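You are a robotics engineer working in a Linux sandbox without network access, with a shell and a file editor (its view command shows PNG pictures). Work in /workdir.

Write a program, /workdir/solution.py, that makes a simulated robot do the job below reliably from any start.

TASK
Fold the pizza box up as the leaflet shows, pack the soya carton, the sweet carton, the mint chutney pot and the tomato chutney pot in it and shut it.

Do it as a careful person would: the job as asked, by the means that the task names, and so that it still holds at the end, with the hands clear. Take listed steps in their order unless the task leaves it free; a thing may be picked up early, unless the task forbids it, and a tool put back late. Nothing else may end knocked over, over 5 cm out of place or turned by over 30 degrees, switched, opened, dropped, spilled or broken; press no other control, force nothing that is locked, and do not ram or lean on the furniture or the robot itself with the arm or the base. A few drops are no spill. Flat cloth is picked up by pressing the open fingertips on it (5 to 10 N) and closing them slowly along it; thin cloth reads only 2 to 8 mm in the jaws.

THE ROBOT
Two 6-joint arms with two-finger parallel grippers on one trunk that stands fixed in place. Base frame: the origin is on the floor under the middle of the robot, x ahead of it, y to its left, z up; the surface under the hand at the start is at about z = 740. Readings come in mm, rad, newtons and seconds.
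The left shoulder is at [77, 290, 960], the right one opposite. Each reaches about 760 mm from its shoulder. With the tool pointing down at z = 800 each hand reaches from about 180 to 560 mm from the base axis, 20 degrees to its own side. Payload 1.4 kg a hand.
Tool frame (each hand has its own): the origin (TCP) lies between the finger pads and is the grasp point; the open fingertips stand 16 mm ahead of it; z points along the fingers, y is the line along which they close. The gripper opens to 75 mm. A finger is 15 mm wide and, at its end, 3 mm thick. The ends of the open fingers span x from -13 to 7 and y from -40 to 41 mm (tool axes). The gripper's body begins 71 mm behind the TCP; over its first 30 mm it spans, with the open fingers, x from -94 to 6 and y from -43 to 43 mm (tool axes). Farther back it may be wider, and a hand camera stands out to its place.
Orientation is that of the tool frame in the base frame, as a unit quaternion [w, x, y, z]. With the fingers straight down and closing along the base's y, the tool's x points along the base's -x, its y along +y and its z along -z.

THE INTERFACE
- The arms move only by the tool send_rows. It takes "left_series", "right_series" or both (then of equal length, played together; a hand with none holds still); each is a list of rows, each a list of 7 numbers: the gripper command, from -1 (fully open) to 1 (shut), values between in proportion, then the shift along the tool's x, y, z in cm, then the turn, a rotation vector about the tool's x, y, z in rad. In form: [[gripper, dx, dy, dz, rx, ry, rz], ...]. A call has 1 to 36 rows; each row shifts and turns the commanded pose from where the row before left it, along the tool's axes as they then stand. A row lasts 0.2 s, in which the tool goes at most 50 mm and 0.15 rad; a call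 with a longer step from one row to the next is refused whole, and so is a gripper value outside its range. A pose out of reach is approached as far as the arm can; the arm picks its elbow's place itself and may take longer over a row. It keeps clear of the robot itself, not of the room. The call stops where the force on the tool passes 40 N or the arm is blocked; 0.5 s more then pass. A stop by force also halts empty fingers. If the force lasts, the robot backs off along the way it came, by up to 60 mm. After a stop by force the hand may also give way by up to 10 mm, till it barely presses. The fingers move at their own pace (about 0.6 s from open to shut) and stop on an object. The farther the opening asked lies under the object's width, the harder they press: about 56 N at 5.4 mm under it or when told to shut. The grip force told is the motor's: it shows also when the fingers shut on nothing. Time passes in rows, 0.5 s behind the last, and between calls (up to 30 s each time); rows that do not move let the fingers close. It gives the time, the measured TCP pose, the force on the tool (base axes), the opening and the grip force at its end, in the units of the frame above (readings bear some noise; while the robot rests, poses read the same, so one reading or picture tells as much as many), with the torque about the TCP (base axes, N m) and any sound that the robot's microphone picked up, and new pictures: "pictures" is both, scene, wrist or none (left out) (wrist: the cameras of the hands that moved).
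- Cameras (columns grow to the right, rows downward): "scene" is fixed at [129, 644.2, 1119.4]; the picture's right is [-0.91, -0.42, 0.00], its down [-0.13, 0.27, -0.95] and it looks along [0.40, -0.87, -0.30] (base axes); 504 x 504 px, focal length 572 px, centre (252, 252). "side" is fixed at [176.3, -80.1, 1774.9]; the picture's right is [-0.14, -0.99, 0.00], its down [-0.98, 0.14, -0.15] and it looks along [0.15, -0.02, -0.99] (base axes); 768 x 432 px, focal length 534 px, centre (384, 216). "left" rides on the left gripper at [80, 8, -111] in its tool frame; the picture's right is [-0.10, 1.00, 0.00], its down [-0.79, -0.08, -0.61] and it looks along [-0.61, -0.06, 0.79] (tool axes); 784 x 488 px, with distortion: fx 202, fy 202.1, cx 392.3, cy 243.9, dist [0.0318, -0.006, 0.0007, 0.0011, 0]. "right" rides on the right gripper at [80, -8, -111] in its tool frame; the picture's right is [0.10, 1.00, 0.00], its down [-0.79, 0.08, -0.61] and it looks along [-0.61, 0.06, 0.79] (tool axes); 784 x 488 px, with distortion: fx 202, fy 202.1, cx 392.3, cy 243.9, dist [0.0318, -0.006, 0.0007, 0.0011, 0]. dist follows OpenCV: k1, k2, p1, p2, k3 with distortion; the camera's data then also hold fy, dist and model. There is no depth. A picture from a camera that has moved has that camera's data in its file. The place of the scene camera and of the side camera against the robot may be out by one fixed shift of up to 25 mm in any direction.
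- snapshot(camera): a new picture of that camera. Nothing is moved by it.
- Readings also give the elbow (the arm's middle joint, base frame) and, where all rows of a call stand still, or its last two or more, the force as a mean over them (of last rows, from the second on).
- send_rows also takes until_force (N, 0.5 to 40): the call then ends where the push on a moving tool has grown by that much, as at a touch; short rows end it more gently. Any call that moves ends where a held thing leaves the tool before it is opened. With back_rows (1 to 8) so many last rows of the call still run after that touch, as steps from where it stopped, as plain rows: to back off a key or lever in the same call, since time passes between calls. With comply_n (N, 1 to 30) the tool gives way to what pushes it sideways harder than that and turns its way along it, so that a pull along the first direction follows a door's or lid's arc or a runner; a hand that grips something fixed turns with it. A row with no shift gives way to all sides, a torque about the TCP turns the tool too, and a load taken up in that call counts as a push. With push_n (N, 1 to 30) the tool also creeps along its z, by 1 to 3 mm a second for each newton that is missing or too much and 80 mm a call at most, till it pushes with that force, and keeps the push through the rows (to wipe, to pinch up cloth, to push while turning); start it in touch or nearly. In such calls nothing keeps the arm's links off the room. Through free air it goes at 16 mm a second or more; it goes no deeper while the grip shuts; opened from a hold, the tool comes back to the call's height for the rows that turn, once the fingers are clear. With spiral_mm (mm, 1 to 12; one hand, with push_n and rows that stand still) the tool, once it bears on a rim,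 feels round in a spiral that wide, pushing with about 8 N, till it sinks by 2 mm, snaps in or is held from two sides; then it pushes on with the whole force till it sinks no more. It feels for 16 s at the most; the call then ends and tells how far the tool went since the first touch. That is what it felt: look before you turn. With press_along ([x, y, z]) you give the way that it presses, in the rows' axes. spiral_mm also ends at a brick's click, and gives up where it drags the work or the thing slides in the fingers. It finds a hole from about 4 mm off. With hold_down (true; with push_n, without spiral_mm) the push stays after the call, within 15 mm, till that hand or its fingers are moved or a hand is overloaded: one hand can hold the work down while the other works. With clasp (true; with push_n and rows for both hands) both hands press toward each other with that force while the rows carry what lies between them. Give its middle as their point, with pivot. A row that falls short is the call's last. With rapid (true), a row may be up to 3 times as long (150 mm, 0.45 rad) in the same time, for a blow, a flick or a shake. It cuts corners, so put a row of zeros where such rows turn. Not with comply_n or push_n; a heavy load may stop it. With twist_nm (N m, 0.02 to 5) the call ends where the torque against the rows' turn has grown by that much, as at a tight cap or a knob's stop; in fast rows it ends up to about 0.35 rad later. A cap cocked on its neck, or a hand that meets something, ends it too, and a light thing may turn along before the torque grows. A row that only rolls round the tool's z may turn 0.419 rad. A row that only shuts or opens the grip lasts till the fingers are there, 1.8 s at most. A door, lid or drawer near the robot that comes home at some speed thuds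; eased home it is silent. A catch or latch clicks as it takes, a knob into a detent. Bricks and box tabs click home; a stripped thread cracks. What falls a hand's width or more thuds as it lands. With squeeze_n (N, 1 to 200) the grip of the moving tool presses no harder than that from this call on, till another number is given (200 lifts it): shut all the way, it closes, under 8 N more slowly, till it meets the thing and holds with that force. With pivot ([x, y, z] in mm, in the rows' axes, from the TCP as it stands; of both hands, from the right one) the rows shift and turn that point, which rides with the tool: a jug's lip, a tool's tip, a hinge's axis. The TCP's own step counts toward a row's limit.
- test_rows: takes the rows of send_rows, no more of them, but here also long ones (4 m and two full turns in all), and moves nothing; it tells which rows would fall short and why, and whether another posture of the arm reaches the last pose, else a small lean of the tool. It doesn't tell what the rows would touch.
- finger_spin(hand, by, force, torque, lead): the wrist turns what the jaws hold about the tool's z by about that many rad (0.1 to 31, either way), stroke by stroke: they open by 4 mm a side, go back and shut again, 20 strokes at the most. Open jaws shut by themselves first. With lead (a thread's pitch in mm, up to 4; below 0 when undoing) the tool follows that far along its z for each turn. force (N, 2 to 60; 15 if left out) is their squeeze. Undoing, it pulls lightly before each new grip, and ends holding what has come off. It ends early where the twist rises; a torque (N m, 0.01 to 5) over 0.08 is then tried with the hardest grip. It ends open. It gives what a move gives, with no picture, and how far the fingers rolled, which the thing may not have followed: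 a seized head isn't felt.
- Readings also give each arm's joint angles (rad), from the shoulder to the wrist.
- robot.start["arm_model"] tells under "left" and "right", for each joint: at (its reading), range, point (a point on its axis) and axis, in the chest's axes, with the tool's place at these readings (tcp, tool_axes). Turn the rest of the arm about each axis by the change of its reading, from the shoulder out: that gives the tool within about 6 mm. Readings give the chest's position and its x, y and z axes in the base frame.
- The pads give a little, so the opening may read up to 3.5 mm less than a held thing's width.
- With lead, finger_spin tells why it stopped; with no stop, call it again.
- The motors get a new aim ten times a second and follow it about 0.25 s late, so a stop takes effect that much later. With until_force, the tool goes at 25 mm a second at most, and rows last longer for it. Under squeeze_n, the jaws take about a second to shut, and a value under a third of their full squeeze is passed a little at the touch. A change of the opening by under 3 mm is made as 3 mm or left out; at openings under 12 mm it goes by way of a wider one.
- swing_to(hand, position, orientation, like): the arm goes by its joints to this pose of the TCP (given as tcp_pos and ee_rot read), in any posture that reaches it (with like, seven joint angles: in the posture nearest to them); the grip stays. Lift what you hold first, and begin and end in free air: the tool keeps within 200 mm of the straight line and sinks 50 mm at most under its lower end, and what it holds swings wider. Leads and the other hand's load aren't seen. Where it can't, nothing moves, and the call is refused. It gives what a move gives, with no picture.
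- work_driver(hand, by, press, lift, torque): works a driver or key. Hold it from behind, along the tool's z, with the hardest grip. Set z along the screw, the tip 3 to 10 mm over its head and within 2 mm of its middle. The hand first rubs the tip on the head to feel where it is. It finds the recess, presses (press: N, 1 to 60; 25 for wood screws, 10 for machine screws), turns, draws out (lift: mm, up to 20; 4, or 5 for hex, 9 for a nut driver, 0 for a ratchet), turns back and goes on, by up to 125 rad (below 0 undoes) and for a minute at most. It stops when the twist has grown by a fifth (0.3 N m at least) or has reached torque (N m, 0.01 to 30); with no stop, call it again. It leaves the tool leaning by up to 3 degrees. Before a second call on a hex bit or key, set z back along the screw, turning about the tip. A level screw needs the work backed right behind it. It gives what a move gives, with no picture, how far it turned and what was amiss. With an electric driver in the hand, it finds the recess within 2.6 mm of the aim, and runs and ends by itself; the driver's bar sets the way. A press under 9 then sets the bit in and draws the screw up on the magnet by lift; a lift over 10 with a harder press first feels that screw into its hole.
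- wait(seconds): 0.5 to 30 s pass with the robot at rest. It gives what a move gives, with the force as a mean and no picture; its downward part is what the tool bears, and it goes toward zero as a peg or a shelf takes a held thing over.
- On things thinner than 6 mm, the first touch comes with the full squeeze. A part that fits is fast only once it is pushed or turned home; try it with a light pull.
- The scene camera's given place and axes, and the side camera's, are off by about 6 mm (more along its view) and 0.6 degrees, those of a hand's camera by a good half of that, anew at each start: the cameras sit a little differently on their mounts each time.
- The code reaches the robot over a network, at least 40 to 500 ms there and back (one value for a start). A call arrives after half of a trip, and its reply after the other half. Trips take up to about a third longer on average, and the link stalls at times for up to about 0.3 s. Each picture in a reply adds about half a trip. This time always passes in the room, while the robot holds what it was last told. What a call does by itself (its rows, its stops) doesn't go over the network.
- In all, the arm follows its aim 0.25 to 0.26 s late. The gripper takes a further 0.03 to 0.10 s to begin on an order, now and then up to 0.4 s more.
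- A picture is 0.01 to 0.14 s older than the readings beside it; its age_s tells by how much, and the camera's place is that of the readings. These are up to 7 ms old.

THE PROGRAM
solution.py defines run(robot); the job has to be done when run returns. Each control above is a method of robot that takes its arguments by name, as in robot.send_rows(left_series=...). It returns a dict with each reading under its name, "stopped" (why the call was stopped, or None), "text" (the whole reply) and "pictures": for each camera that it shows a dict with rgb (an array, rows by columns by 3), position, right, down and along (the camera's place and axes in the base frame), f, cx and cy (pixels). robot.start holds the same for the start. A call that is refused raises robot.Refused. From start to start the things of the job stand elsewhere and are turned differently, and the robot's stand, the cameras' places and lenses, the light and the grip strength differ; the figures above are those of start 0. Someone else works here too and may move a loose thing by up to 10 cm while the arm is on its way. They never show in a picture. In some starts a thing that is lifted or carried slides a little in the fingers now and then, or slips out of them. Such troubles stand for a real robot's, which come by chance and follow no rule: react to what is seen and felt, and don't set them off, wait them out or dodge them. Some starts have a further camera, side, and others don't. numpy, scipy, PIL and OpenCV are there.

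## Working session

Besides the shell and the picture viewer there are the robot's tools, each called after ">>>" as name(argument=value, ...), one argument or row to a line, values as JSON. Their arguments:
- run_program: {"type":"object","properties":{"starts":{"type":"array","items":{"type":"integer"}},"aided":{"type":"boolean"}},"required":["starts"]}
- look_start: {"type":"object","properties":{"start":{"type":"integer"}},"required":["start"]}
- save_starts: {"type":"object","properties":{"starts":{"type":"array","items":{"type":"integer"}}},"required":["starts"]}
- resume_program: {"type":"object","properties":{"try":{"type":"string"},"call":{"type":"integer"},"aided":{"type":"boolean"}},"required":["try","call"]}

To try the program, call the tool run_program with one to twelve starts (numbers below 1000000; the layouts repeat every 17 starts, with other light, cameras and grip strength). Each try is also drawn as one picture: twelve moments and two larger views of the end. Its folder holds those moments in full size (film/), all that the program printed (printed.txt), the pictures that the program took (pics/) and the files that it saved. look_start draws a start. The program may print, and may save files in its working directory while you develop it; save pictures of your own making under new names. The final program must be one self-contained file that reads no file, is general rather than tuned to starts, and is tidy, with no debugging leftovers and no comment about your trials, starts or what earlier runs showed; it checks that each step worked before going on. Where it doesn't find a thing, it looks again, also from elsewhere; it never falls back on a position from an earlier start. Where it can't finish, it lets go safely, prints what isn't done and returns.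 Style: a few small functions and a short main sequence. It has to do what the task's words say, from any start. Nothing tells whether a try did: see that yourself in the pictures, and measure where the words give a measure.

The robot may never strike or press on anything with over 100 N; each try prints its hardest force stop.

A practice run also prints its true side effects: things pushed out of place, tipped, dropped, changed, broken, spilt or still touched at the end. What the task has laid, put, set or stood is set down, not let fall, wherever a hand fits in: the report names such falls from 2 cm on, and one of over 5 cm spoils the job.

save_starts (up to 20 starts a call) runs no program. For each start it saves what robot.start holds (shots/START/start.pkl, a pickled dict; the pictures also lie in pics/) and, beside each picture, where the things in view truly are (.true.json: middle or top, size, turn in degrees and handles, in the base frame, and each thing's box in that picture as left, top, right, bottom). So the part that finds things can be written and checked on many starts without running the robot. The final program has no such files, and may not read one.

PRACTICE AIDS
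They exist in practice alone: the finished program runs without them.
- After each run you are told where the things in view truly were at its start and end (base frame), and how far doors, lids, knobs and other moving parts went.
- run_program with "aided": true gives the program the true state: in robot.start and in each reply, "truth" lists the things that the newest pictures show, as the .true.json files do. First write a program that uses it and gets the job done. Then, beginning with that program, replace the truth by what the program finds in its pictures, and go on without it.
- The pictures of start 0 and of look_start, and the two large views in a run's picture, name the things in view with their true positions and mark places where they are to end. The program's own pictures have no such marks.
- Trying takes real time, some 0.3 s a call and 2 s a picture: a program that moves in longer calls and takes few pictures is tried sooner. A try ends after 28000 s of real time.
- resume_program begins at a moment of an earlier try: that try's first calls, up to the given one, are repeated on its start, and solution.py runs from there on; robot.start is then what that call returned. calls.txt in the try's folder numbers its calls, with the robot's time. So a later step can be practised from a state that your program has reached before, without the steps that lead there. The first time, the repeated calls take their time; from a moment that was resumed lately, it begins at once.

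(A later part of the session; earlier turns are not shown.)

```bash
cd /workdir && X='shove|under|down|EXC' W=80 ./sm 78 0
```

```text
078_start0
45 ==0 t117|46 L|54 edge 12 45 0 s-=2 @387,-210,182|57 L s-:3|70 edge 29 56 6 s-=38 @383,-210,183|73 L s-:15 s-=15|88 up [-31 -0 29] s-=52|90 peak 162 [52 2 19] 3 s-=23|94 L s-:21|105 edge 22 43 1 s-=49 @376,-210,183|108 L s-:23 s-=23 @374,-210,183|116 L|127 up [-23 -0 25] s-=64|129 peak 171 [55 2 11] 3 s-=30|133 L s-:27|147 up [-17 -0 21] s-=68|154 peak 99 [2 2 20] 11 s-=108|158 L s-:58 s-=59|179 peak 137 [15 -0 17] 11 s-=137 fe-=-5 be-=-5|183 L s-:79 s-=78 fe-=-1 be-=-1|194 edge 31 48 7 s+=35 @394,-192,185|197 L s+:13 s+=13|206 up [37 -0 24] s+=41|208 peak 154 [-48 1 26] 3 s+=16|212 L s+:17|225 edge 31 45 6 s+=48 @397,-191,185|228 L s+:21 s+=21|243 up [27 -0 26] s+=57|245 peak 162 [-47 0 18] 3 s+=26|249 L s+:27|260 up [13 -1 29] s+=72|267 peak 154 [-2 0 4] 11 s+=97|271 L s+:56 s+=55|288 peak 157 [-3 1 4] 11 s+=96|292 L s+:57 s+=56|312 peak 150 [-18 -0 13] 11 s+=138 fe+=-6 be+=-6|316 L s+:79 s+=78 fe+=-1 be+=-1|317 ==1 t620|328 L @371,-172,188|346 ear [-2 1 -0] s-=87 be-=125 @359,-175,189|363 ear [-2 1 1] s+=86 s-=78 be+=113 be-=65|370 L be+:56 be-:63 s+=78 be+=58 @363,-174,188|389 ear [-0 -1 -3] s-=88 fe-=121 @360,-175,189|408 ear [-1 2 -0] s+=86 s-=79 fe+=139 fe-=63 @362,-175,188|415 L fe+:77 fe-:67 s+=78 fe+=73 @361,-173,188|415 ==2 t806|422 L @384,-205,185|455 L front:40 top:6 inner:6 front=42 s+=78 s-=69 fe+=74 fe-=66 inner=1 near15|455 ==3 t882|463 L front=37 s-=78 fe+=73 fe-=71 @383,-175,185|477 roll [-151 58] 0 front=54 s+=74 s-=72 top=6 fe+=76 fe-=75|478 roll [-126 69] 0 front=68 s+=73 s-=71 fe+=82 fe-=81 inner=2|479 roll [-106 75] 0 front=84 fe+=88 fe-=88|480 roll [-80 85] 0 front=95 top=14 fe+=108 fe-=106 inner=8|481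 roll [-63 84] -1 front=97 s+=72 top=27 fe+=115 fe-=111 inner=13|482 roll [-51 73] -3 front=98 top=42 fe+=120 fe-=120 inner=14|486 end t=936|
078_start13
25 ==0 t85 @392,-180,188|26 L|36 edge 20 42 0 s-=3|39 L s-:6|48 edge 28 42 0 s-=10 @385,-181,188|51 L s-:13|61 edge 29 52 8 s-=44 @375,-181,189|64 L s-:18 s-=19|71 L|85 up [-29 -1 27] s-=57|87 peak 167 [56 1 16] 3 s-=26|91 L s-:23|101 up [-20 -0 23] s-=64|108 peak 133 [17 -0 21] 11 fe-=-3 s-=136 be-=-3|112 L s-:73 fe-=-1 s-=73 be-=-1|131 peak 137 [21 -0 22] 11 fe-=-9 s-=139 be-=-9|135 L s-:81 fe-=-1 s-=81 be-=-1|144 edge 20 45 0 s+=4 @399,-187,182|147 L s+:4|156 edge 29 57 9 s+=40 @397,-187,183|159 L s+:16 s+=16|171 up [29 2 27] s+=54|173 peak 153 [-44 3 24] 3 s+=24|177 L s+:25|191 up [14 0 29] s+=73|198 peak 100 [-1 2 9] 11 s+=97|202 L s+:56 s+=55|215 peak 152 [-33 1 20] 11 fe+=-30 s+=148 be+=-30|219 L s+:86 fe+=-12 s+=85 be+=-12|220 ==1 t490|229 L @380,-169,188|243 ear [-2 0 0] s-=87 be-=124 @372,-170,188|258 ear [-2 0 0] fe+=-6 s+=87 be+=113 s-=81 be-=66 @368,-172,187|265 L be+:59 be-:65 fe+=-8 s+=85 be+=60|273 L @378,-171,189|286 ear [-1 0 -1] fe-=120 s-=87 @374,-172,190|304 ear [-0 -0 -2] fe+=118 s+=87 fe-=63 s-=81 @372,-173,190|311 L fe+:67 fe-:71 fe+=62 s+=85|311 ==2 t698|318 L @396,-181,185|347 L front:0 top:17 inner:18 s+=85 inner=-1 front=-0 top=35 near15|347 MISHAP the front wall does not rise|354 L|365 L @395,-182,186|390 L front:2 top:12 inner:12 s+=85 near15|390 MISHAP the front wall does not rise|397 L|426 L front:4 top:9 inner:10 s+=85 top=39 near15|426 MISHAP the front wall does not rise|433 L|444 L @398,-178,185|468 L front:4 top:9 inner:9 s+=85 inner=0 near15|468 MISHAP the front wall does not rise|468 end t=1021|
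078_start14
32 ==0 t105|33 L|41 edge 21 44 0 s-=3|44 L s-:4 @401,-160,187|56 edge 29 44 0 s-=11|59 L s-:12 @399,-159,188|72 edge 29 46 16 s-=39 w-=1 @384,-162,189|75 L s-:16 s-=15|82 L|96 up [-35 -1 28] s-=52|98 peak 167 [56 -0 15] 3 s-=23|102 L s-:22|114 edge 20 43 1 s-=46 @394,-173,187|117 L s-:22 s-=23|125 up [-22 0 28] s-=65|127 peak 171 [59 1 11] 3 s-=31|131 L s-:27|142 up [-10 2 20] s-=76|149 peak 136 [19 0 21] 11 fe-=-9 s-=139 be-=-9|153 L s-:80 fe-=-1 s-=80 be-=-1| ## stopped 163 row 4 (right hand): the force on the tool passed its limit at 40|163 MISHAP the right hand stopped in row 4 (right hand): the force on the tool p|170 L s+:6 near19|171 L|184 edge 31 45 0 s+=8 @389,-172,188|187 L s+:8|199 edge 31 46 13 s+=40|202 L s+:15 s+=15|218 up [33 0 26] s+=48|220 peak 150 [-46 0 29] 3 s+=20|224 L s+:19|233 edge 32 45 1 s+=57 @387,-171,189|236 L s+:24 s+=25|248 up [12 2 29] s+=75|255 peak 148 [-29 0 21] 11 fe+=-17 s+=142 be+=-17|259 L s+:84 fe+=-4 s+=82 be+=-4|260 ==1 t578|275 ear [2 1 -2] s-=87 be-=117 @380,-172,188|292 ear [-1 0 1] fe+=-2 s+=87 be+=113 s-=80 be-=63 @380,-174,188|299 L be+:64 be-:62 s+=82 be+=59|314 ear [0 -0 -4] fe-=114 s-=88 @376,-174,188|333 ear [-0 -0 1] fe+=119 s+=87 fe-=60 s-=80|340 L fe+:60 fe-:62 fe+=61 s+=82|340 ==2 t758|355 L @403,-176,185|391 L front:3 top:15 inner:15 s+=82 front=0 top=34 inner=-1 near15|391 MISHAP the front wall does not rise|398 L|432 L front:3 top:16 inner:17 s+=82 inner=0 near15|432 MISHAP the front wall does not rise|439 L|450 L @403,-177,184|482 L front:3 top:16 inner:17 s+=82 near15|482 MISHAP the front wall does not rise|489 L|520 L front:3 top:17 inner:17 s+=82 near15|520 MISHAP the front wall does not rise|520 end t=1095|
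078_start4
32 ==0 t96|33 L|40 edge 6 44 0|43 L s-:1 @398,-201,185|56 edge 29 42 0 s-=11 @395,-201,185|59 L s-:11|70 edge 29 45 6 s-=38 @376,-202,185|73 L s-:15 s-=14|86 up [-31 -0 27] s-=52|88 peak 165 [55 3 17] 3 s-=21|92 L s-:20|99 L|105 L|118 edge 20 44 1 s-=46 @385,-206,186|121 L s-:24 s-=23|138 up [-20 -1 26] s-=67|140 peak 171 [60 1 12] 3 s-=32|144 L s-:31|158 up [-9 -0 25] s-=78|160 peak 168 [57 2 14] 3 s-=37|164 L s-:37|173 up [-7 0 28] s-=82|175 peak 172 [54 3 9] 4 s-=42|179 L s-:41|195 up [-7 -1 31] s-=83|197 peak 172 [52 1 9] 4 s-=44|201 L s-:44|201 MISHAP the s- panel does not stay up|208 L|209 L|224 up [-8 -2 27] s-=84|231 peak 138 [26 -0 26] 11 fe-=-12 s-=141 be-=-12|235 L s-:79 fe-=-1 s-=80 be-=-1|245 edge 31 49 7 s+=35 @381,-206,186|248 L s+:13 s+=13|262 up [34 0 26] s+=46|264 peak 155 [-45 1 24] 3 s+=19|268 L s+:20|278 edge 32 44 7 s+=54|281 L s+:23 s+=23|293 up [21 1 28] s+=65|300 peak 103 [-2 0 12] 11 s+=98|304 L s+:57 s+=55|320 peak 148 [-21 1 16] 11 fe+=-8 s+=139 be+=-8|324 L s+:80 fe+=-1 s+=79 be+=-1|325 ==1 t681|340 ear [-0 0 -0] s-=87 be-=117 @378,-202,185|356 ear [-3 0 0] s+=87 be+=108 s-=79 be-=62 @385,-202,184|363 L be+:51 be-:61 s+=79 be+=55|385 ear [-2 2 4] fe-=143 s-=88 @381,-202,184|402 ear [-2 -1 -1] fe+=118 s+=87 fe-=75 s-=80 @378,-203,184|409 L fe+:67 fe-:79 fe+=61 s+=79|409 ==2 t855|417 L @390,-225,184|449 L front:5 top:6 inner:7 fe+=61 s+=79 front=0 top=48 inner=-0 near15|449 MISHAP the front wall does not rise|456 L|465 L|495 L front:4 top:6 inner:7 fe+=61 s+=79 inner=0 near15|495 MISHAP the front wall does not rise|502 L|515 L @388,-227,186|543 L front:4 top:8 inner:9 fe+=61 s+=79 near15|543 MISHAP the front wall does not rise|550 L|561 L @392,-227,184|590 L front:4 top:8 inner:8 fe+=61 s+=79 near15|590 MISHAP the front wall does not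 rise|590 end t=1197|
```

```bash
cd /workdir && ls && wc -l src/*.py dev/*.py && cat mk
```

```text
dev
lg
mk
pics
pr
prs
runs
shots
sm
solution.py
src
start0
tmp
   119 src/a_base.py
   110 src/b_box.py
   102 src/c_vision.py
   164 src/d_world.py
   244 src/e_arm.py
   161 src/f_survey.py
   115 src/g_fold.py
   171 src/h_two.py
    71 src/i_items.py
   140 src/j_pack.py
   146 src/k_main.py
     5 dev/all.py
    20 dev/coll.py
    15 dev/e1.py
    11 dev/e2.py
    16 dev/e3.py
     5 dev/e4.py
     5 dev/e5.py
    60 dev/fit0.py
    48 dev/h.py
    67 dev/harness.py
    36 dev/kin.py
    18 dev/lib0.py
     8 dev/tail.py
    17 dev/vis.py
   122 dev/x.py
     7 dev/x1.py
    18 dev/x2.py
    14 dev/x3.py
    10 dev/x4.py
    34 dev/x5.py
    22 dev/x6.py
  2101 total
#!/usr/bin/env python3
# mk exp [run checkpoint [start]]
import sys,pickle,glob,os
os.chdir('/workdir'); st=None
if len(sys.argv)>2:
    d=glob.glob(f'runs/{int(sys.argv[2]):03d}_*'+(sys.argv[4] if len(sys.argv)>4 else ''))[0]; n,st=pickle.load(open(d+'/cps.pkl','rb'))[sys.argv[3]]; print(d[5:],n)
src=''.join(open(f).read() for f in sorted(glob.glob('src/[a-z]_*.py')))
open('solution.py','w').write(src+f'\nSTATE={st!r}\n'+''.join(open(f'dev/{n}.py').read() for n in ['coll','harness',sys.argv[1]]))
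compile(open('solution.py').read(),'solution.py','exec')
```

```bash
cd /workdir && cat src/a_base.py src/b_box.py
```

```text
"""Folds the pizza box as its leaflet shows, packs the two cartons and the two pots in it and shuts it.

Lengths are in mm, forces in N; angles are in degrees, except for joint angles and rotation vectors.
The box frame lies on the table under the middle of the box's floor: y points to the lid, z up.
"""
from typing import NamedTuple

import cv2
import numpy as np
from scipy.optimize import least_squares, minimize
from scipy.spatial.transform import Rotation

TABLE = 740.0
EX, EY, EZ = np.eye(3)


class Stuck(Exception):
    """A step could not be done."""


class Stopped(Stuck):
    """The robot ended a move early."""


def vec(*values):
    return np.array(values, float)


def spin(rotvec):
    return cv2.Rodrigues(np.array(rotvec, float))[0]


def rotvec_of(R):
    return Rotation.from_matrix(R).as_rotvec()


def rx(degrees):
    return spin(np.radians(degrees) * EX)


def ry(degrees):
    return spin(np.radians(degrees) * EY)


def rz(degrees):
    return spin(np.radians(degrees) * EZ)


def sincos(degrees):
    return np.sin(np.radians(degrees)), np.cos(np.radians(degrees))


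def wrap(degrees):
    return (degrees + 180) % 360 - 180


def heading(direction):
    return np.degrees(np.arctan2(direction[1], direction[0]))


def down(yaw, lean=0.0, toward=0.0):
    """The tool pointing down with its x at the heading yaw, its top then leant toward a heading."""
    return rz(toward) @ ry(lean) @ rz(yaw - toward) @ np.diag([1.0, -1.0, -1.0])


# ---------------------------------------------------------------- kinematics

SIDE = {'left': 1.0, 'right': -1.0}
LIMITS = np.array([[-2.58, 3.02], [-1.53, 2.05], [0.30, 3.05], [-1.535, 1.535], [0.04, 3.10], [-2.059, 2.059]])
WRIST_TO_TCP = vec(44, 0, 166.3)
TIP = vec(0, 0, 16)


def links(hand):
    """Axis and offset of each joint, from the shoulder out."""
    s = SIDE[hand]
    return [(-s * EZ, vec(60, 300 * s, 960)), (EY, vec(20, 0, 0)), (EY, vec(0, 0, 264)),
            (EY, vec(-60, 0, 245)), (-s * EX, vec(0, 0, 74)), (EY, vec(0, 0, 0))]


def forward(hand, q, flaws=None):
    """TCP position, orientation and Jacobian at the joint angles q; flaws shift and turn each link."""
    p, R, points, axes = np.zeros(3), np.eye(3), [], []
    for i, (axis, offset) in enumerate(links(hand)):
        p = p + R @ offset
        if flaws is not None:
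            p, R = p + R @ flaws[i, :3], R @ spin(flaws[i, 3:])
        points.append(p)
        axes.append(R @ axis)
        R = R @ spin(q[i] * axis)
    R = R @ spin(SIDE[hand] * np.pi / 2 * EX)
    p = p + R @ WRIST_TO_TCP
    return p, R, np.vstack([np.cross(axes, p - np.array(points)).T, np.array(axes).T])


def inverse(hand, p, R):
    """Joint angles for a TCP pose, and the least margin to a joint's limit (negative out of reach)."""
    s, upper, lower = SIDE[hand], 264.0, 252.3
    wrist = p - R @ WRIST_TO_TCP - links(hand)[0][1]
    x, _, z = (rz(-heading(wrist)) @ R).T
    pitch = np.pi + np.arctan2(-z[0], -z[2])
    axis5 = vec(np.cos(pitch), 0, -np.sin(pitch))
    out = np.hypot(wrist[0], wrist[1]) - 20 - 74 * np.sin(pitch)
    up = wrist[2] - 74 * np.cos(pitch)
    span = np.hypot(out, up)
    bend = np.arccos(np.clip((span ** 2 - upper ** 2 - lower ** 2) / (2 * upper * lower), -1, 1))
    shoulder = np.arctan2(out, up) - np.arctan2(lower * np.sin(bend), upper + lower * np.cos(bend))
    elbow = bend + 0.2402
    q = vec(-s * np.radians(heading(wrist)), shoulder, elbow, pitch - shoulder - elbow,
            np.pi / 2 + s * np.arcsin(np.clip(z[1], -1, 1)), s * np.arctan2(np.cross(axis5, x) @ -z, axis5 @ x))
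    return q, min((q - LIMITS[:, 0]).min(), (LIMITS[:, 1] - q).min(), (upper + lower - span) / 150)


def reading(reply, hand):
    """The TCP pose as the motors tell it."""
    w, x, y, z = reply[hand + '_ee_rot']
    return vec(*reply[hand + '_tcp_pos']), Rotation.from_quat([x, y, z, w]).as_matrix()


# ---------------------------------------------------------------- the blank

HALF_CARD = 1.5


class Panel(NamedTuple):
    """A panel of the flat blank: its crease lies `at` mm along the direction `out`, which leads away from its parent."""
    parent: str
    out: np.ndarray
    at: float
    outline: np.ndarray


def blank_panels():
    """The panels by name, parents first; + and - tell the side of the box's x axis."""
    def whole(*half):
        return vec(*half, *[(-x, y) for x, y in reversed(half)])

    panels = {
        'floor': Panel('', EX, 0, whole((86.5, -91.5), (86.5, 91.5))),
        'front': Panel('floor', -EY, 91.5, whole((86.5, -141.6), (86.5, -91.5))),
        'top': Panel('front', -EY, 141.6, whole((84, -148.3), (84, -141.6))),
        'inner': Panel('top', -EY, 148.3, whole((30, -196), (32, -199), (63, -199), (65, -196), (80.5, -196), (84, -148.3))),
        'back': Panel('floor', EY, 91.5, whole((86.5, 91.5), (86.5, 141.2))),
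        'lid': Panel('back', EY, 141.2, whole((82, 141.2), (82, 314.7))),
        'flap': Panel('lid', EY, 314.7, whole((76.5, 314.7), (64.5, 356)))}
    ear = vec((89, 88.2), (134.8, 88.2), (134.8, 126), (124.5, 146.5), (89, 146.5))
    wing = vec((82, 147), (84, 147), (105, 160), (114, 172), (117, 178), (122.6, 191), (123.8, 196), (123.8, 291), (86, 306), (82, 306))
    for s, mark in ((1, '+'), (-1, '-')):
        panels['side' + mark] = Panel('floor', s * EX, 86.5, vec((86.5, -88.2), (136.5, -88.2), (136.5, 88.2), (86.5, 88.2)) * (s, 1))
        panels['front ear' + mark] = Panel('side' + mark, -EY, 88.2, ear * (s, -1))
        panels['back ear' + mark] = Panel('side' + mark, EY, 88.2, ear * (s, 1))
        panels['wing' + mark] = Panel('lid', s * EX, 82, wing * (s, 1))
    return panels


def blank_map():
    """The number of the panel at each square mm of the flat blank, counted from 1."""
    labels = np.zeros((800, 800), np.uint8)
    for number, panel in enumerate(PANELS.values(), 1):
        cv2.fillPoly(labels, [np.round(panel.outline + 400).astype(np.int32)], number)
    return labels


def edge_samples(outline, spacing=5.0):
    """Points along an outline and the outward normals there."""
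    points, normals = [], []
    hand = np.sign(cv2.contourArea(outline.astype(np.float32), True))
    for a, b in zip(outline, np.roll(outline, -1, 0)):
        length = np.linalg.norm(b - a)
        tx, ty = (b - a) / length
        for along in np.arange(3, length - 2.9, spacing):
            points.append((a[0] + along * tx, a[1] + along * ty, 0))
            normals.append((hand * ty, -hand * tx, 0))
    return vec(*points), vec(*normals)


PANELS = blank_panels()
CREASES = list(PANELS)[1:]
BLANK_MAP = blank_map()
EDGES = [edge_samples(panel.outline) for panel in PANELS.values()]
EDGE_POINT, EDGE_NORMAL = (np.vstack(part) for part in zip(*EDGES))
EDGE_PANEL = np.concatenate([[i] * len(points) for i, (points, _) in enumerate(EDGES)])


def panel_frames(angles):
    """For each panel the rotation and shift that take the flat blank into the box frame, at these crease angles."""
    frames = {'floor': (np.eye(3), HALF_CARD * EZ)}
    for name, angle in zip(CREASES, angles):
        parent, out, at, _ = PANELS[name]
        R, t = frames[parent]
        fold = spin(np.radians(angle) * vec(out[1], -out[0], 0))
        frames[name] = R @ fold, t + R @ (at * out - fold @ (at * out))
    return tuple(np.array(part) for part in zip(*frames.values()))


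def folded(panel, point, angles):
    """Where a point of the flat blank comes to lie with the named creases at these angles."""
    R, t = (part[list(PANELS).index(panel)] for part in panel_frames([angles.get(name, 0) for name in CREASES]))
    return R @ point + t


def hits_box(angles, eye, points):
    """Which of the rays from the eye through the points meet the box."""
    hit = np.zeros(len(points), bool)
    for number, (R, t) in enumerate(zip(*panel_frames(angles)), 1):
        start, rays = (eye - t) @ R, (points - eye) @ R
        far = -start[2] / (rays[:, 2] + 1e-9)
        x, y = np.clip(start[:2] + far[:, None] * rays[:, :2] + 400.5, 0, 799).astype(int).T
        hit |= (far > 0) & (BLANK_MAP[y, x] == number)
    return hit


def silhouette(angles, eye):
    """The edge samples that show against the background: index, offset to the card's face, place and outward direction."""
    R, t = (part[EDGE_PANEL] for part in panel_frames(angles))
    points, normals = np.einsum('nij,nj->ni', R, EDGE_POINT) + t, np.einsum('nij,nj->ni', R, EDGE_NORMAL)
    outward = np.cross(np.cross(R[:, :, 2], normals), points - eye)
    outward *= (np.sign(np.sum(outward * normals, 1)) / np.linalg.norm(outward, axis=1))[:, None]
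    face = HALF_CARD * np.sign(np.sum(outward * R[:, :, 2], 1))
    points = points + face[:, None] * R[:, :, 2]
    seen = np.flatnonzero(~hits_box(angles, eye, points + 2 * outward) & ~hits_box(angles, eye, points + 5 * outward))
    return seen, face[seen], points[seen], outward[seen]


def edge_places(angles, index, face):
    R, t = (part[EDGE_PANEL[index]] for part in panel_frames(angles))
    return np.einsum('nij,nj->ni', R, EDGE_POINT[index] + face[:, None] * EZ) + t
```

```bash
cd /workdir && cat src/e_arm.py src/f_survey.py
```

```text
# ---------------------------------------------------------------- the arms

GIVE = 1 / vec(80, 80, 80, 10, 10, 10)          # rad per N m by which each motor gives way
FLEX = vec(1, 1, 1.7, 6, 6, 6) / 1000           # rad per N m by which each joint bends, unseen by its motor
STICKING = vec(6, 12, 13, 8, 7, 7) / 1000       # rad by which each joint trails its command
WRIST_TORQUE = 3.3                              # N m that the wrist bears without being taken for blocked
OPEN = 75.0
NO_FORCE = np.zeros(3)
SHELF = (192, 865)          # the robot's own shelf ends before this x and below this z; no command may enter it
HAND_CORNERS = vec((7, 26, -55), (7, -26, -55), (-99, 15, -65), (-99, -15, -65), (103, 0, -100))    # with the jaws shut


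class Aim(NamedTuple):
    """A true TCP pose, the jaws' opening (None keeps it) and the force to exert at the tool point `at`; base frame."""
    p: np.ndarray
    R: np.ndarray
    jaws: float = None
    force: np.ndarray = NO_FORCE
    at: np.ndarray = TIP

    def shifted(self, shift):
        return self._replace(p=self.p + shift)


def tip_at(point, R, jaws=None):
    return Aim(vec(*point) - R @ TIP, R, jaws)


def shelf_gap(p, R, jaws):
    """How far a hand stays ahead of the robot's shelf."""
    corners = p + (HAND_CORNERS + np.sign(HAND_CORNERS) * jaws / 2 * EY) @ R.T
    return min(corners[corners[:, 2] < SHELF[1], 0], default=np.inf) - SHELF[0]


class Arm:
    """Moves one soft arm to true poses: it allows for the arm's flaws, its friction and its give under a load."""

    def __init__(self, job, hand):
        self.job, self.world, self.hand = job, job.world, hand
        self.lag = np.array([-STICKING, STICKING])
        self.slack, self.jaws, self.force, self.at = np.zeros(6), OPEN, NO_FORCE, TIP
        self.meant, self.command = self.joints, None
        self.home = Aim(vec(250, 420 * SIDE[hand], 950), down(180 + 15 * SIDE[hand]), OPEN)

    @property
    def joints(self):
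        return inverse(self.hand, *reading(self.job.reply, self.hand))[0]

    @property
    def width(self):
        return self.job.reply[self.hand + '_gripper_width']

    @property
    def grip(self):
        return self.job.reply[self.hand + '_grip_force']

    def torques(self, q, force, lever):
        return forward(self.hand, q)[2].T @ np.r_[force, np.cross(lever, force)] / 1000

    def pose(self, q=None):
        """The true TCP pose at some joint readings of the unloaded arm, or else now."""
        if q is None:
            q = self.joints - FLEX * self.torques(self.joints, self.force, reading(self.job.reply, self.hand)[1] @ self.at)
        return self.world.tool(self.hand, q, self.slack[0])

    def point(self, on=TIP):
        """Where a point of the tool is, in the box frame."""
        p, R = self.pose()
        return (p + R @ on - self.world.origin) @ self.world.axes

    def solve(self, p, R):
        """The joint readings at a true pose, and their margin."""
        shift, turn = np.zeros(3), np.eye(3)
        for _ in range(4):
            q, margin = inverse(self.hand, p + shift, turn @ R)
            (p_read, R_read), (p_true, R_true) = forward(self.hand, q)[:2], self.pose(q)
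            shift, turn = p_read - p_true, R_read @ R_true.T
        return q, margin

    def margin(self, *aims):
        return min(self.solve(aim.p, aim.R)[1] for aim in aims)

    def ease(self, *aims):
        """The least margin at some aims, with the robot's shelf counted in."""
        solved = [(*self.solve(aim.p, aim.R), OPEN if aim.jaws is None else aim.jaws) for aim in aims]
        return min(min(margin, 0.1 + shelf_gap(*self.pose(q), jaws) / 80) for q, margin, jaws in solved)

    def swing(self, aim):
        """Goes to an aim through free air, whatever was commanded before."""
        q = self.solve(aim.p, aim.R)[0]
        self.slack = np.clip((q - self.joints) / STICKING, -1, 1)
        self.meant, self.force, self.command = q, NO_FORCE, forward(self.hand, q)[:2]
        self.job.call('swing_to', hand=self.hand, position=self.command[0].tolist(),
                      orientation=np.roll(Rotation.from_matrix(self.command[1]).as_quat(), 1).tolist(), like=np.insert(q, 2, 0).tolist())

    def rows_to(self, q, jaws, force, lever):
        """The rows that take the command on, so that the joints will read q under this force."""
        self.slack = np.clip(self.slack + 2 * (q - self.meant) / STICKING, -1, 1)
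        for _ in range(4):
            p, R, _ = forward(self.hand, q + self.lag.mean(0) + self.slack * (self.lag[1] - self.lag[0]) / 2
                              + (GIVE + FLEX) * self.torques(q, force, lever))
            too_near = -shelf_gap(p, R, jaws)
            if too_near < 1:
                break
            force = force + too_near / 7 * EX
        p0, R0 = self.command
        turn = rotvec_of(R0.T @ R)
        count = int(max(np.linalg.norm(p - p0) / 49, np.linalg.norm(turn) / 0.149)) + 1
        self.meant, self.command = q, (p, R)
        return [[float(np.clip(1 - 2 * jaws / OPEN, -1, 1)), *((p - p0) @ R0 @ spin(turn * i / count) / count / 10).tolist(),
                 *(turn / count).tolist()] for i in range(count)]

    def plan(self, aim, step, turn, by_joints):
        """The rows to an aim, in a straight line for the tool point that it names, or else by the joints."""
        (p0, R0), q0, jaws0, force0, at0 = self.pose(self.meant), self.meant, self.jaws, self.force, self.at
        q1 = self.solve(aim.p, aim.R)[0]
        aim = aim._replace(force=aim.force / max(1, np.abs(self.torques(q1, aim.force, aim.R @ aim.at)[3:]).max() / WRIST_TORQUE))
        self.jaws, self.force, self.at = jaws0 if aim.jaws is None else aim.jaws, aim.force, aim.at
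        start, end, whole = p0 + R0 @ aim.at, aim.p + aim.R @ aim.at, rotvec_of(R0.T @ aim.R)
        load = np.linalg.norm(aim.force - force0) + np.linalg.norm(np.cross(R0 @ (aim.at - at0), force0)) / 100
        count = 1 + int(max(np.linalg.norm(aim.p - p0) / step, np.linalg.norm(whole) / turn, load / 3,
                            by_joints * np.abs(q1 - q0).max() / turn))
        rows = []
        for share in np.arange(1, count + 1) / count:
            R = R0 @ spin(share * whole)
            q = q0 + share * (q1 - q0) if by_joints else self.solve(start + share * (end - start) - R @ aim.at, R)[0]
            jaws, force, at = (old + share * (new - old) for old, new in ((jaws0, self.jaws), (force0, aim.force), (at0, aim.at)))
            rows += self.rows_to(q, jaws, force, R @ at)
            check_hands(self, q)  #dev
        return rows

    def move(self, *aims, step=35, turn=0.11, by_joints=False, free=False, rest=0, **options):
        """Moves through aims; free says that nothing is touched at the end, so that the friction can be learnt."""
        if self.margin(*aims) < 0:
            raise Stuck(f'the {self.hand} hand cannot reach {aims[-1].p.round()}')
        before = self.joints
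        if (aims[0].jaws or 0) > self.width:
            self.jaws = max(self.jaws, self.width)
        rows = [row for aim in aims for row in self.plan(aim, step, turn, by_joints)]
        rows += [[rows[-1][0], 0, 0, 0, 0, 0, 0]] * rest
        pictures = options.pop('pictures', 'none')
        for first in range(0, len(rows), 36):
            reply = self.job.call('send_rows', **{self.hand + '_series': rows[first:first + 36]}, **options,
                                  pictures=pictures if first + 36 >= len(rows) else 'none')
            if reply['stopped']:
                self.meant, self.force, self.command = self.joints, NO_FORCE, reading(reply, self.hand)
                raise Stopped(f'the {self.hand} hand {reply["stopped"]}')
            astray = first + 36 >= len(rows) and np.linalg.norm(self.pose()[0] - aims[-1].p) > 60
            if astray or any('out of reach' in key for key in reply):
                self.swing(Aim(*self.pose()))
                raise Stopped(f'the {self.hand} hand fell short')
        if free:
            self.learn_friction(before)

    def work_jaws(self, opening, squeeze=200):
        """Opens or shuts the jaws without moving the arm, and tells their width then."""
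        self.jaws = opening
        self.job.call('send_rows', **{self.hand + '_series': [[1 - 2 * opening / OPEN, 0, 0, 0, 0, 0, 0]]}, squeeze_n=squeeze)
        return self.width

    def learn_friction(self, before):
        trail = inverse(self.hand, *self.command)[0] - self.joints
        for joint, (way, moved) in enumerate(zip(self.slack, self.joints - before)):
            end = int(way > 0)
            if abs(way) > 0.95 and (way * moved > 0.003 or way * trail[joint] > way * self.lag[end, joint]):
                self.lag[end, joint] = np.clip(trail[joint], -0.04, 0.04)

    def settle(self, aim, tolerance=1.0):
        """Creeps up on an aim in free air."""
        for _ in range(4):
            p, R = self.pose()
            if np.linalg.norm(p + R @ aim.at - aim.p - aim.R @ aim.at) < tolerance:
                break
            error = self.solve(aim.p, aim.R)[0] - self.joints
            self.slack = np.where(np.abs(error) > 0.002, np.sign(error), self.slack)
            self.move(aim, free=True)

    def follow(self, *aims, **options):
        """Moves through aims one by one; card that slips through the jaws ends a call, which is then taken up again."""
        for aim in aims:
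            for last in (False, False, True):
                try:
                    self.move(aim, **options)
                    break
                except Stopped as stop:
                    if last or 'left the tool' not in str(stop):
                        raise

    def bear_down(self, aim, tolerance=9.0, **options):
        """Moves to an aim, and pushes down harder while the hand stays above it; tells whether it got there."""
        for extra in (0, 3, 6, 9):
            self.follow(aim._replace(force=aim.force - extra * EZ), **options)
            p, R = self.pose()
            if (p + R @ aim.at - aim.p - aim.R @ aim.at)[2] < tolerance:
                return True
        return False

    def travel(self, aim, height=TABLE + 130, **options):
        """Up to a height of the TCP, over to an aim and down to it."""
        way = [Aim(*self.pose(self.meant)), aim]
        lifted = [stop._replace(p=vec(*stop.p[:2], height)) for stop in way if stop.p[2] < height - 1]
        self.move(*lifted, aim, by_joints=True, free=True, turn=0.14, **options)

    def withdraw(self, jaws=OPEN, height=TABLE + 90):
        """Lets go and rises straight up; the hand turns toward its posture at home only as far as its reach demands."""
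        p, R = self.pose()
        self.meant = self.joints
        self.job.call('send_rows', **{self.hand + '_series': self.plan(Aim(p, R, jaws), 35, 0.11, False)}, squeeze_n=200)
        top, turn = vec(p[0], p[1], max(p[2], height)), rotvec_of(R.T @ self.home.R)
        ways = [Aim(top, R @ spin(share * turn)) for share in np.linspace(0, 0.5, 11)]
        self.move(max(ways, key=lambda way: min(self.margin(way), 0.03)), step=15, free=True)

    def park(self):
        self.travel(self.home)

    def picture(self, aim=None, **options):
        """A picture of the hand's camera, from an aim or from where it is."""
        if aim is None:
            reply = self.job.robot.snapshot(camera=self.hand)
        else:
            self.travel(aim, rest=2, pictures='wrist', **options)
            reply = self.job.reply
        return labelled(reply['pictures'][self.hand], self.hand, self.job.reply, self.slack[0])


class Job:
    """The robot, its last readings and what is known of the box and the snacks."""

    def __init__(self, robot):
        self.robot, self.reply, self.world = robot, robot.start, World()
        self.snacks, self.clicks = {}, 0
        self.left, self.right = Arm(self, 'left'), Arm(self, 'right')

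    def call(self, control, **arguments):
        self.reply = getattr(self.robot, control)(**arguments)
        self.clicks += str(self.reply.get('heard')).count('click')
        return self.reply

    def aim(self, point, R, jaws=None, force=NO_FORCE, on=TIP, at=None):
        """The aim that puts the tool point `on` at a point; point, orientation and force are given in the box frame."""
        origin, axes = self.world.origin, self.world.axes
        return Aim(origin + axes @ (vec(*point) - R @ on), axes @ R, jaws, axes @ vec(*force), on if at is None else at)


# ---------------------------------------------------------------- finding and moving the box

VIEWS = {'right': [((360, -200, 900), (180, 20, 180)), ((390, -140, 850), (115, 15, 90)), ((290, -160, 840), (135, 10, 0)),
                   ((430, -260, 840), (200, 25, 200)), ((380, -300, 850), (260, 15, 270)), ((300, -260, 830), (230, 5, 0))],
         'left': [((330, 60, 900), (130, 20, 130)), ((380, 20, 850), (80, 25, 110)), ((270, 60, 850), (70, 12, 0)),
                  ((370, 70, 860), (120, 5, 90)), ((280, 0, 840), (170, 10, 120)), ((300, -30, 840), (210, 15, 120))]}
CLEAR = 62.0                # a fingertip this high passes over the walls
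BLANK_MIDDLE = vec(0, 72, 0)
BLANK_SPREAD = 145.0        # how far the flat blank's weight lies from its middle
# The notches in one side of the blank: mouth, seat, and the least and greatest heading at which a finger can push there.
NOTCHES = [(vec(129, 165, 0), vec(106, 153, 0), 140, 265), (vec(106, -168, 0), vec(90, -151, 0), 75, 195),
           (vec(100, 328, 0), vec(83, 313, 0), 170, 270)]


def survey(arm, turns):
    """Looks at the flat blank from several sides, which also shows the arm's flaws."""
    world = arm.world
    before = world.state.copy(), world.spread.copy()
    for enough in (5, 3):
        world.state, world.spread = (part.copy() for part in before)
        pictures = [arm.picture(tip_at(point, down(*way), OPEN), height=0) for point, way in VIEWS[arm.hand]]
        world.learn_fingertips(pictures)
        seen = 0
        for picture in pictures:
            if not seen:
                world.search(picture, turns)
            seen += world.see(picture, 80)
            D('view', sum(world.support.values()), world.state[:3], quiet=True)  #dev
        if seen >= enough:
            return
    raise Stuck('the blank was not found')


def overhead(arm, x, y, height=300):
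    """The aim that has a hand's camera look down on a point of the box, with the whole box in its view."""
    lean = 27 if arm.hand == 'left' else 0
    return arm.job.aim(vec(x, y, 0) + rx(lean) @ (height * EZ), rx(lean) @ down(0, lean / 5), OPEN, on=vec(80, 0, -111))


def look(arm, *views):
    """Finds the box, and the angles of the creases that are in doubt; a further view is taken only if need be."""
    world, (point, way) = arm.world, VIEWS[arm.hand][0]
    for view in (*views, overhead(arm, 55, 20), tip_at(point, down(*way), OPEN), overhead(arm, 80, 90, 330)):
        if arm.margin(view) < 0.02:
            continue
        picture, state = arm.picture(view), world.state.copy()
        world.search(picture, np.arange(-20, 21, 4.0))
        if world.see(picture, 58):
            if world.doubts.max() >= UNSURE:
                world.read_creases(picture)
                world.see(picture, 58)
            D('look', sum(world.support.values()), world.state[:3], *[f'{n}:{a:.0f}' for n, a, d in zip(CREASES, world.angles, world.doubts) if n in NEW])  #dev
            NEW.clear()  #dev
            return picture
        D('blind', sum(world.support.values()), world.state[:3])  #dev
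        world.state = state
    raise Stuck('the box is out of sight')


def come_down(arm, point, R, jaws, height=CLEAR + 10):
    """Brings the fingertips straight down to a point of the box frame, without touching anything."""
    high, low = arm.job.aim((point[0], point[1], height), R, jaws), arm.job.aim(point, R, jaws)
    arm.travel(high, squeeze_n=200)
    arm.settle(high, 3)
    arm.move(low, step=15, free=True)
    arm.settle(low, 2)


def pin(arm, x, y, R, jaws=OPEN, press=20.0):
    """Holds the box's floor down on the table with the fingertips."""
    come_down(arm, (x, y, 17), R, jaws)
    arm.move(arm.job.aim((x, y, 0.5), R), arm.job.aim((x, y, 2.5), R, force=-press * EZ), step=4)


def unpin(arm):
    """Stops pressing, rises over the walls and draws back the way the hand leans."""
    p, R = arm.pose()
    arm.move(Aim(p, R), Aim(p + 8 * EZ, R), step=4)
    away = -R[:, 2] * (1, 1, 0)
    arm.move(Aim(p + 50 * EZ + 25 * away, R), Aim(p + 75 * EZ + 100 * away, R), step=20, free=True)


def off(place, goal):
    """How far a place (x, y and heading) of the box is from another, weighted by what matters for the arms' reach."""
    shift = goal - place + (rz(goal[2]) - rz(place[2])) @ BLANK_MIDDLE
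    return np.linalg.norm([1.2 * shift[0], 0.8 * shift[1], 2.6 * wrap(shift[2])])


def extent(place):
    """How far the flat blank reaches ahead and to the left, where the other things stand."""
    return (EDGE_POINT @ rz(-place[2])).max(0)[:2] + place[:2]


def shoved(place, seat, way):
    """The places through which the flat blank slides as a point of it is pushed at a heading, one for each 5 mm."""
    yaw, step, contact = place[2], rz(way) @ (5 * EX), vec(*place[:2], 0) + rz(place[2]) @ seat
    for _ in range(28):
        lever, contact = rz(yaw) @ (seat - BLANK_MIDDLE), contact + step
        yaw += np.degrees(np.cross(lever, step)[2] / (BLANK_SPREAD ** 2 + lever @ lever))
        yield vec(*(contact - rz(yaw) @ seat)[:2], yaw)


def best_shove(arm, goal):
    """The aims of the push within reach that brings the flat blank nearest to a place: into a notch, and on with it."""
    def cost(after):
        return off(after, goal) + 2 * np.maximum(extent(after) - free, 0).sum()

    job, place = arm.job, arm.world.state[:3]
    free = np.maximum(extent(place), extent(goal) + 5)
    mirrored = [(mouth * (-1, 1, 1), seat * (-1, 1, 1), 180 - first, 180 - last) for mouth, seat, first, last in NOTCHES]
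    shoves = [(*min((cost(after), 5 * count) for count, after in enumerate(shoved(place, seat, way), 1)), way, mouth, seat)
              for mouth, seat, first, last in NOTCHES + mirrored for way in place[2] + np.linspace(first, last, 16)]
    for _, length, way, mouth, seat in sorted(shoves, key=lambda shove: shove[0]):
        inward, along = (links(arm.hand)[0][1] - arm.world.origin) @ arm.world.axes - seat, rz(way - place[2]) @ EX
        lean = np.interp(np.hypot(*inward[:2]), (330, 630), (0, 43))
        for R in (down(heading(inward), lean, heading(inward)), *(rz(-place[2]) @ down(yaw, out) for out in (8, 18) for yaw in (90, 270))):
            aims = [job.aim(point, R, 0, force, TIP + 5 * EX * (lean > 5)) for point, force in (
                (mouth + 15 * EZ, NO_FORCE), (mouth, -2 * EZ), (seat, (seat - mouth) / 12 - 2 * EZ),
                (seat + length * along, 2.5 * along - 2 * EZ))]
            if arm.ease(aims[0].shifted(50 * EZ), *aims) > 0.08:
                D('shove', seat[:2], wrap(way), length, list(shoved(place, seat, way))[length // 5 - 1])  #dev
                return aims
    raise Stuck('the blank is out of reach')


def shove_blank(arm, goal):
    """Pushes the flat blank toward a place, with the shut fingertips sliding on the table."""
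    over, *stroke = best_shove(arm, goal)
    arm.travel(over.shifted(50 * EZ), height=0, squeeze_n=200)
    arm.move(over, step=15, free=True)
    arm.settle(over, 2)
    arm.move(*stroke, step=8)
    D('shoved', arm.pose()[0] - stroke[-1].p)  #dev
    unpin(arm)


def pull_box(arm, goal):
    """Slides the box to a place by the wall that the hand pinches."""
    world, point, R = arm.world, arm.point(), arm.world.axes.T @ arm.pose()[1]
    world.state[:3] = goal
    arm.follow(arm.job.aim(point, R), step=12)
    arm.settle(arm.job.aim(point, R), 4)
    world.state[:2] += (world.axes @ (arm.point() - point))[:2]


def carry_box(arm, goal):
    """Takes the box by its far side and slides it to a place."""
    come_down(arm, (-90, 30, 22), down(90), 55)
    if 1 < arm.work_jaws(0, 20) < 6:
        pull_box(arm, goal)
    arm.withdraw(45)


def place_box(arm, goal, within=12.0):
    """Brings the box to a place, unless it lies there within so many mm."""
    for tries in range(10):
        if off(arm.world.state[:3], goal) < within + 2 * tries:
            return
        (carry_box if arm.world.angle('side-') > 60 else shove_blank)(arm, goal)
        look(arm)
    raise Stuck('the box does not slide')
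```

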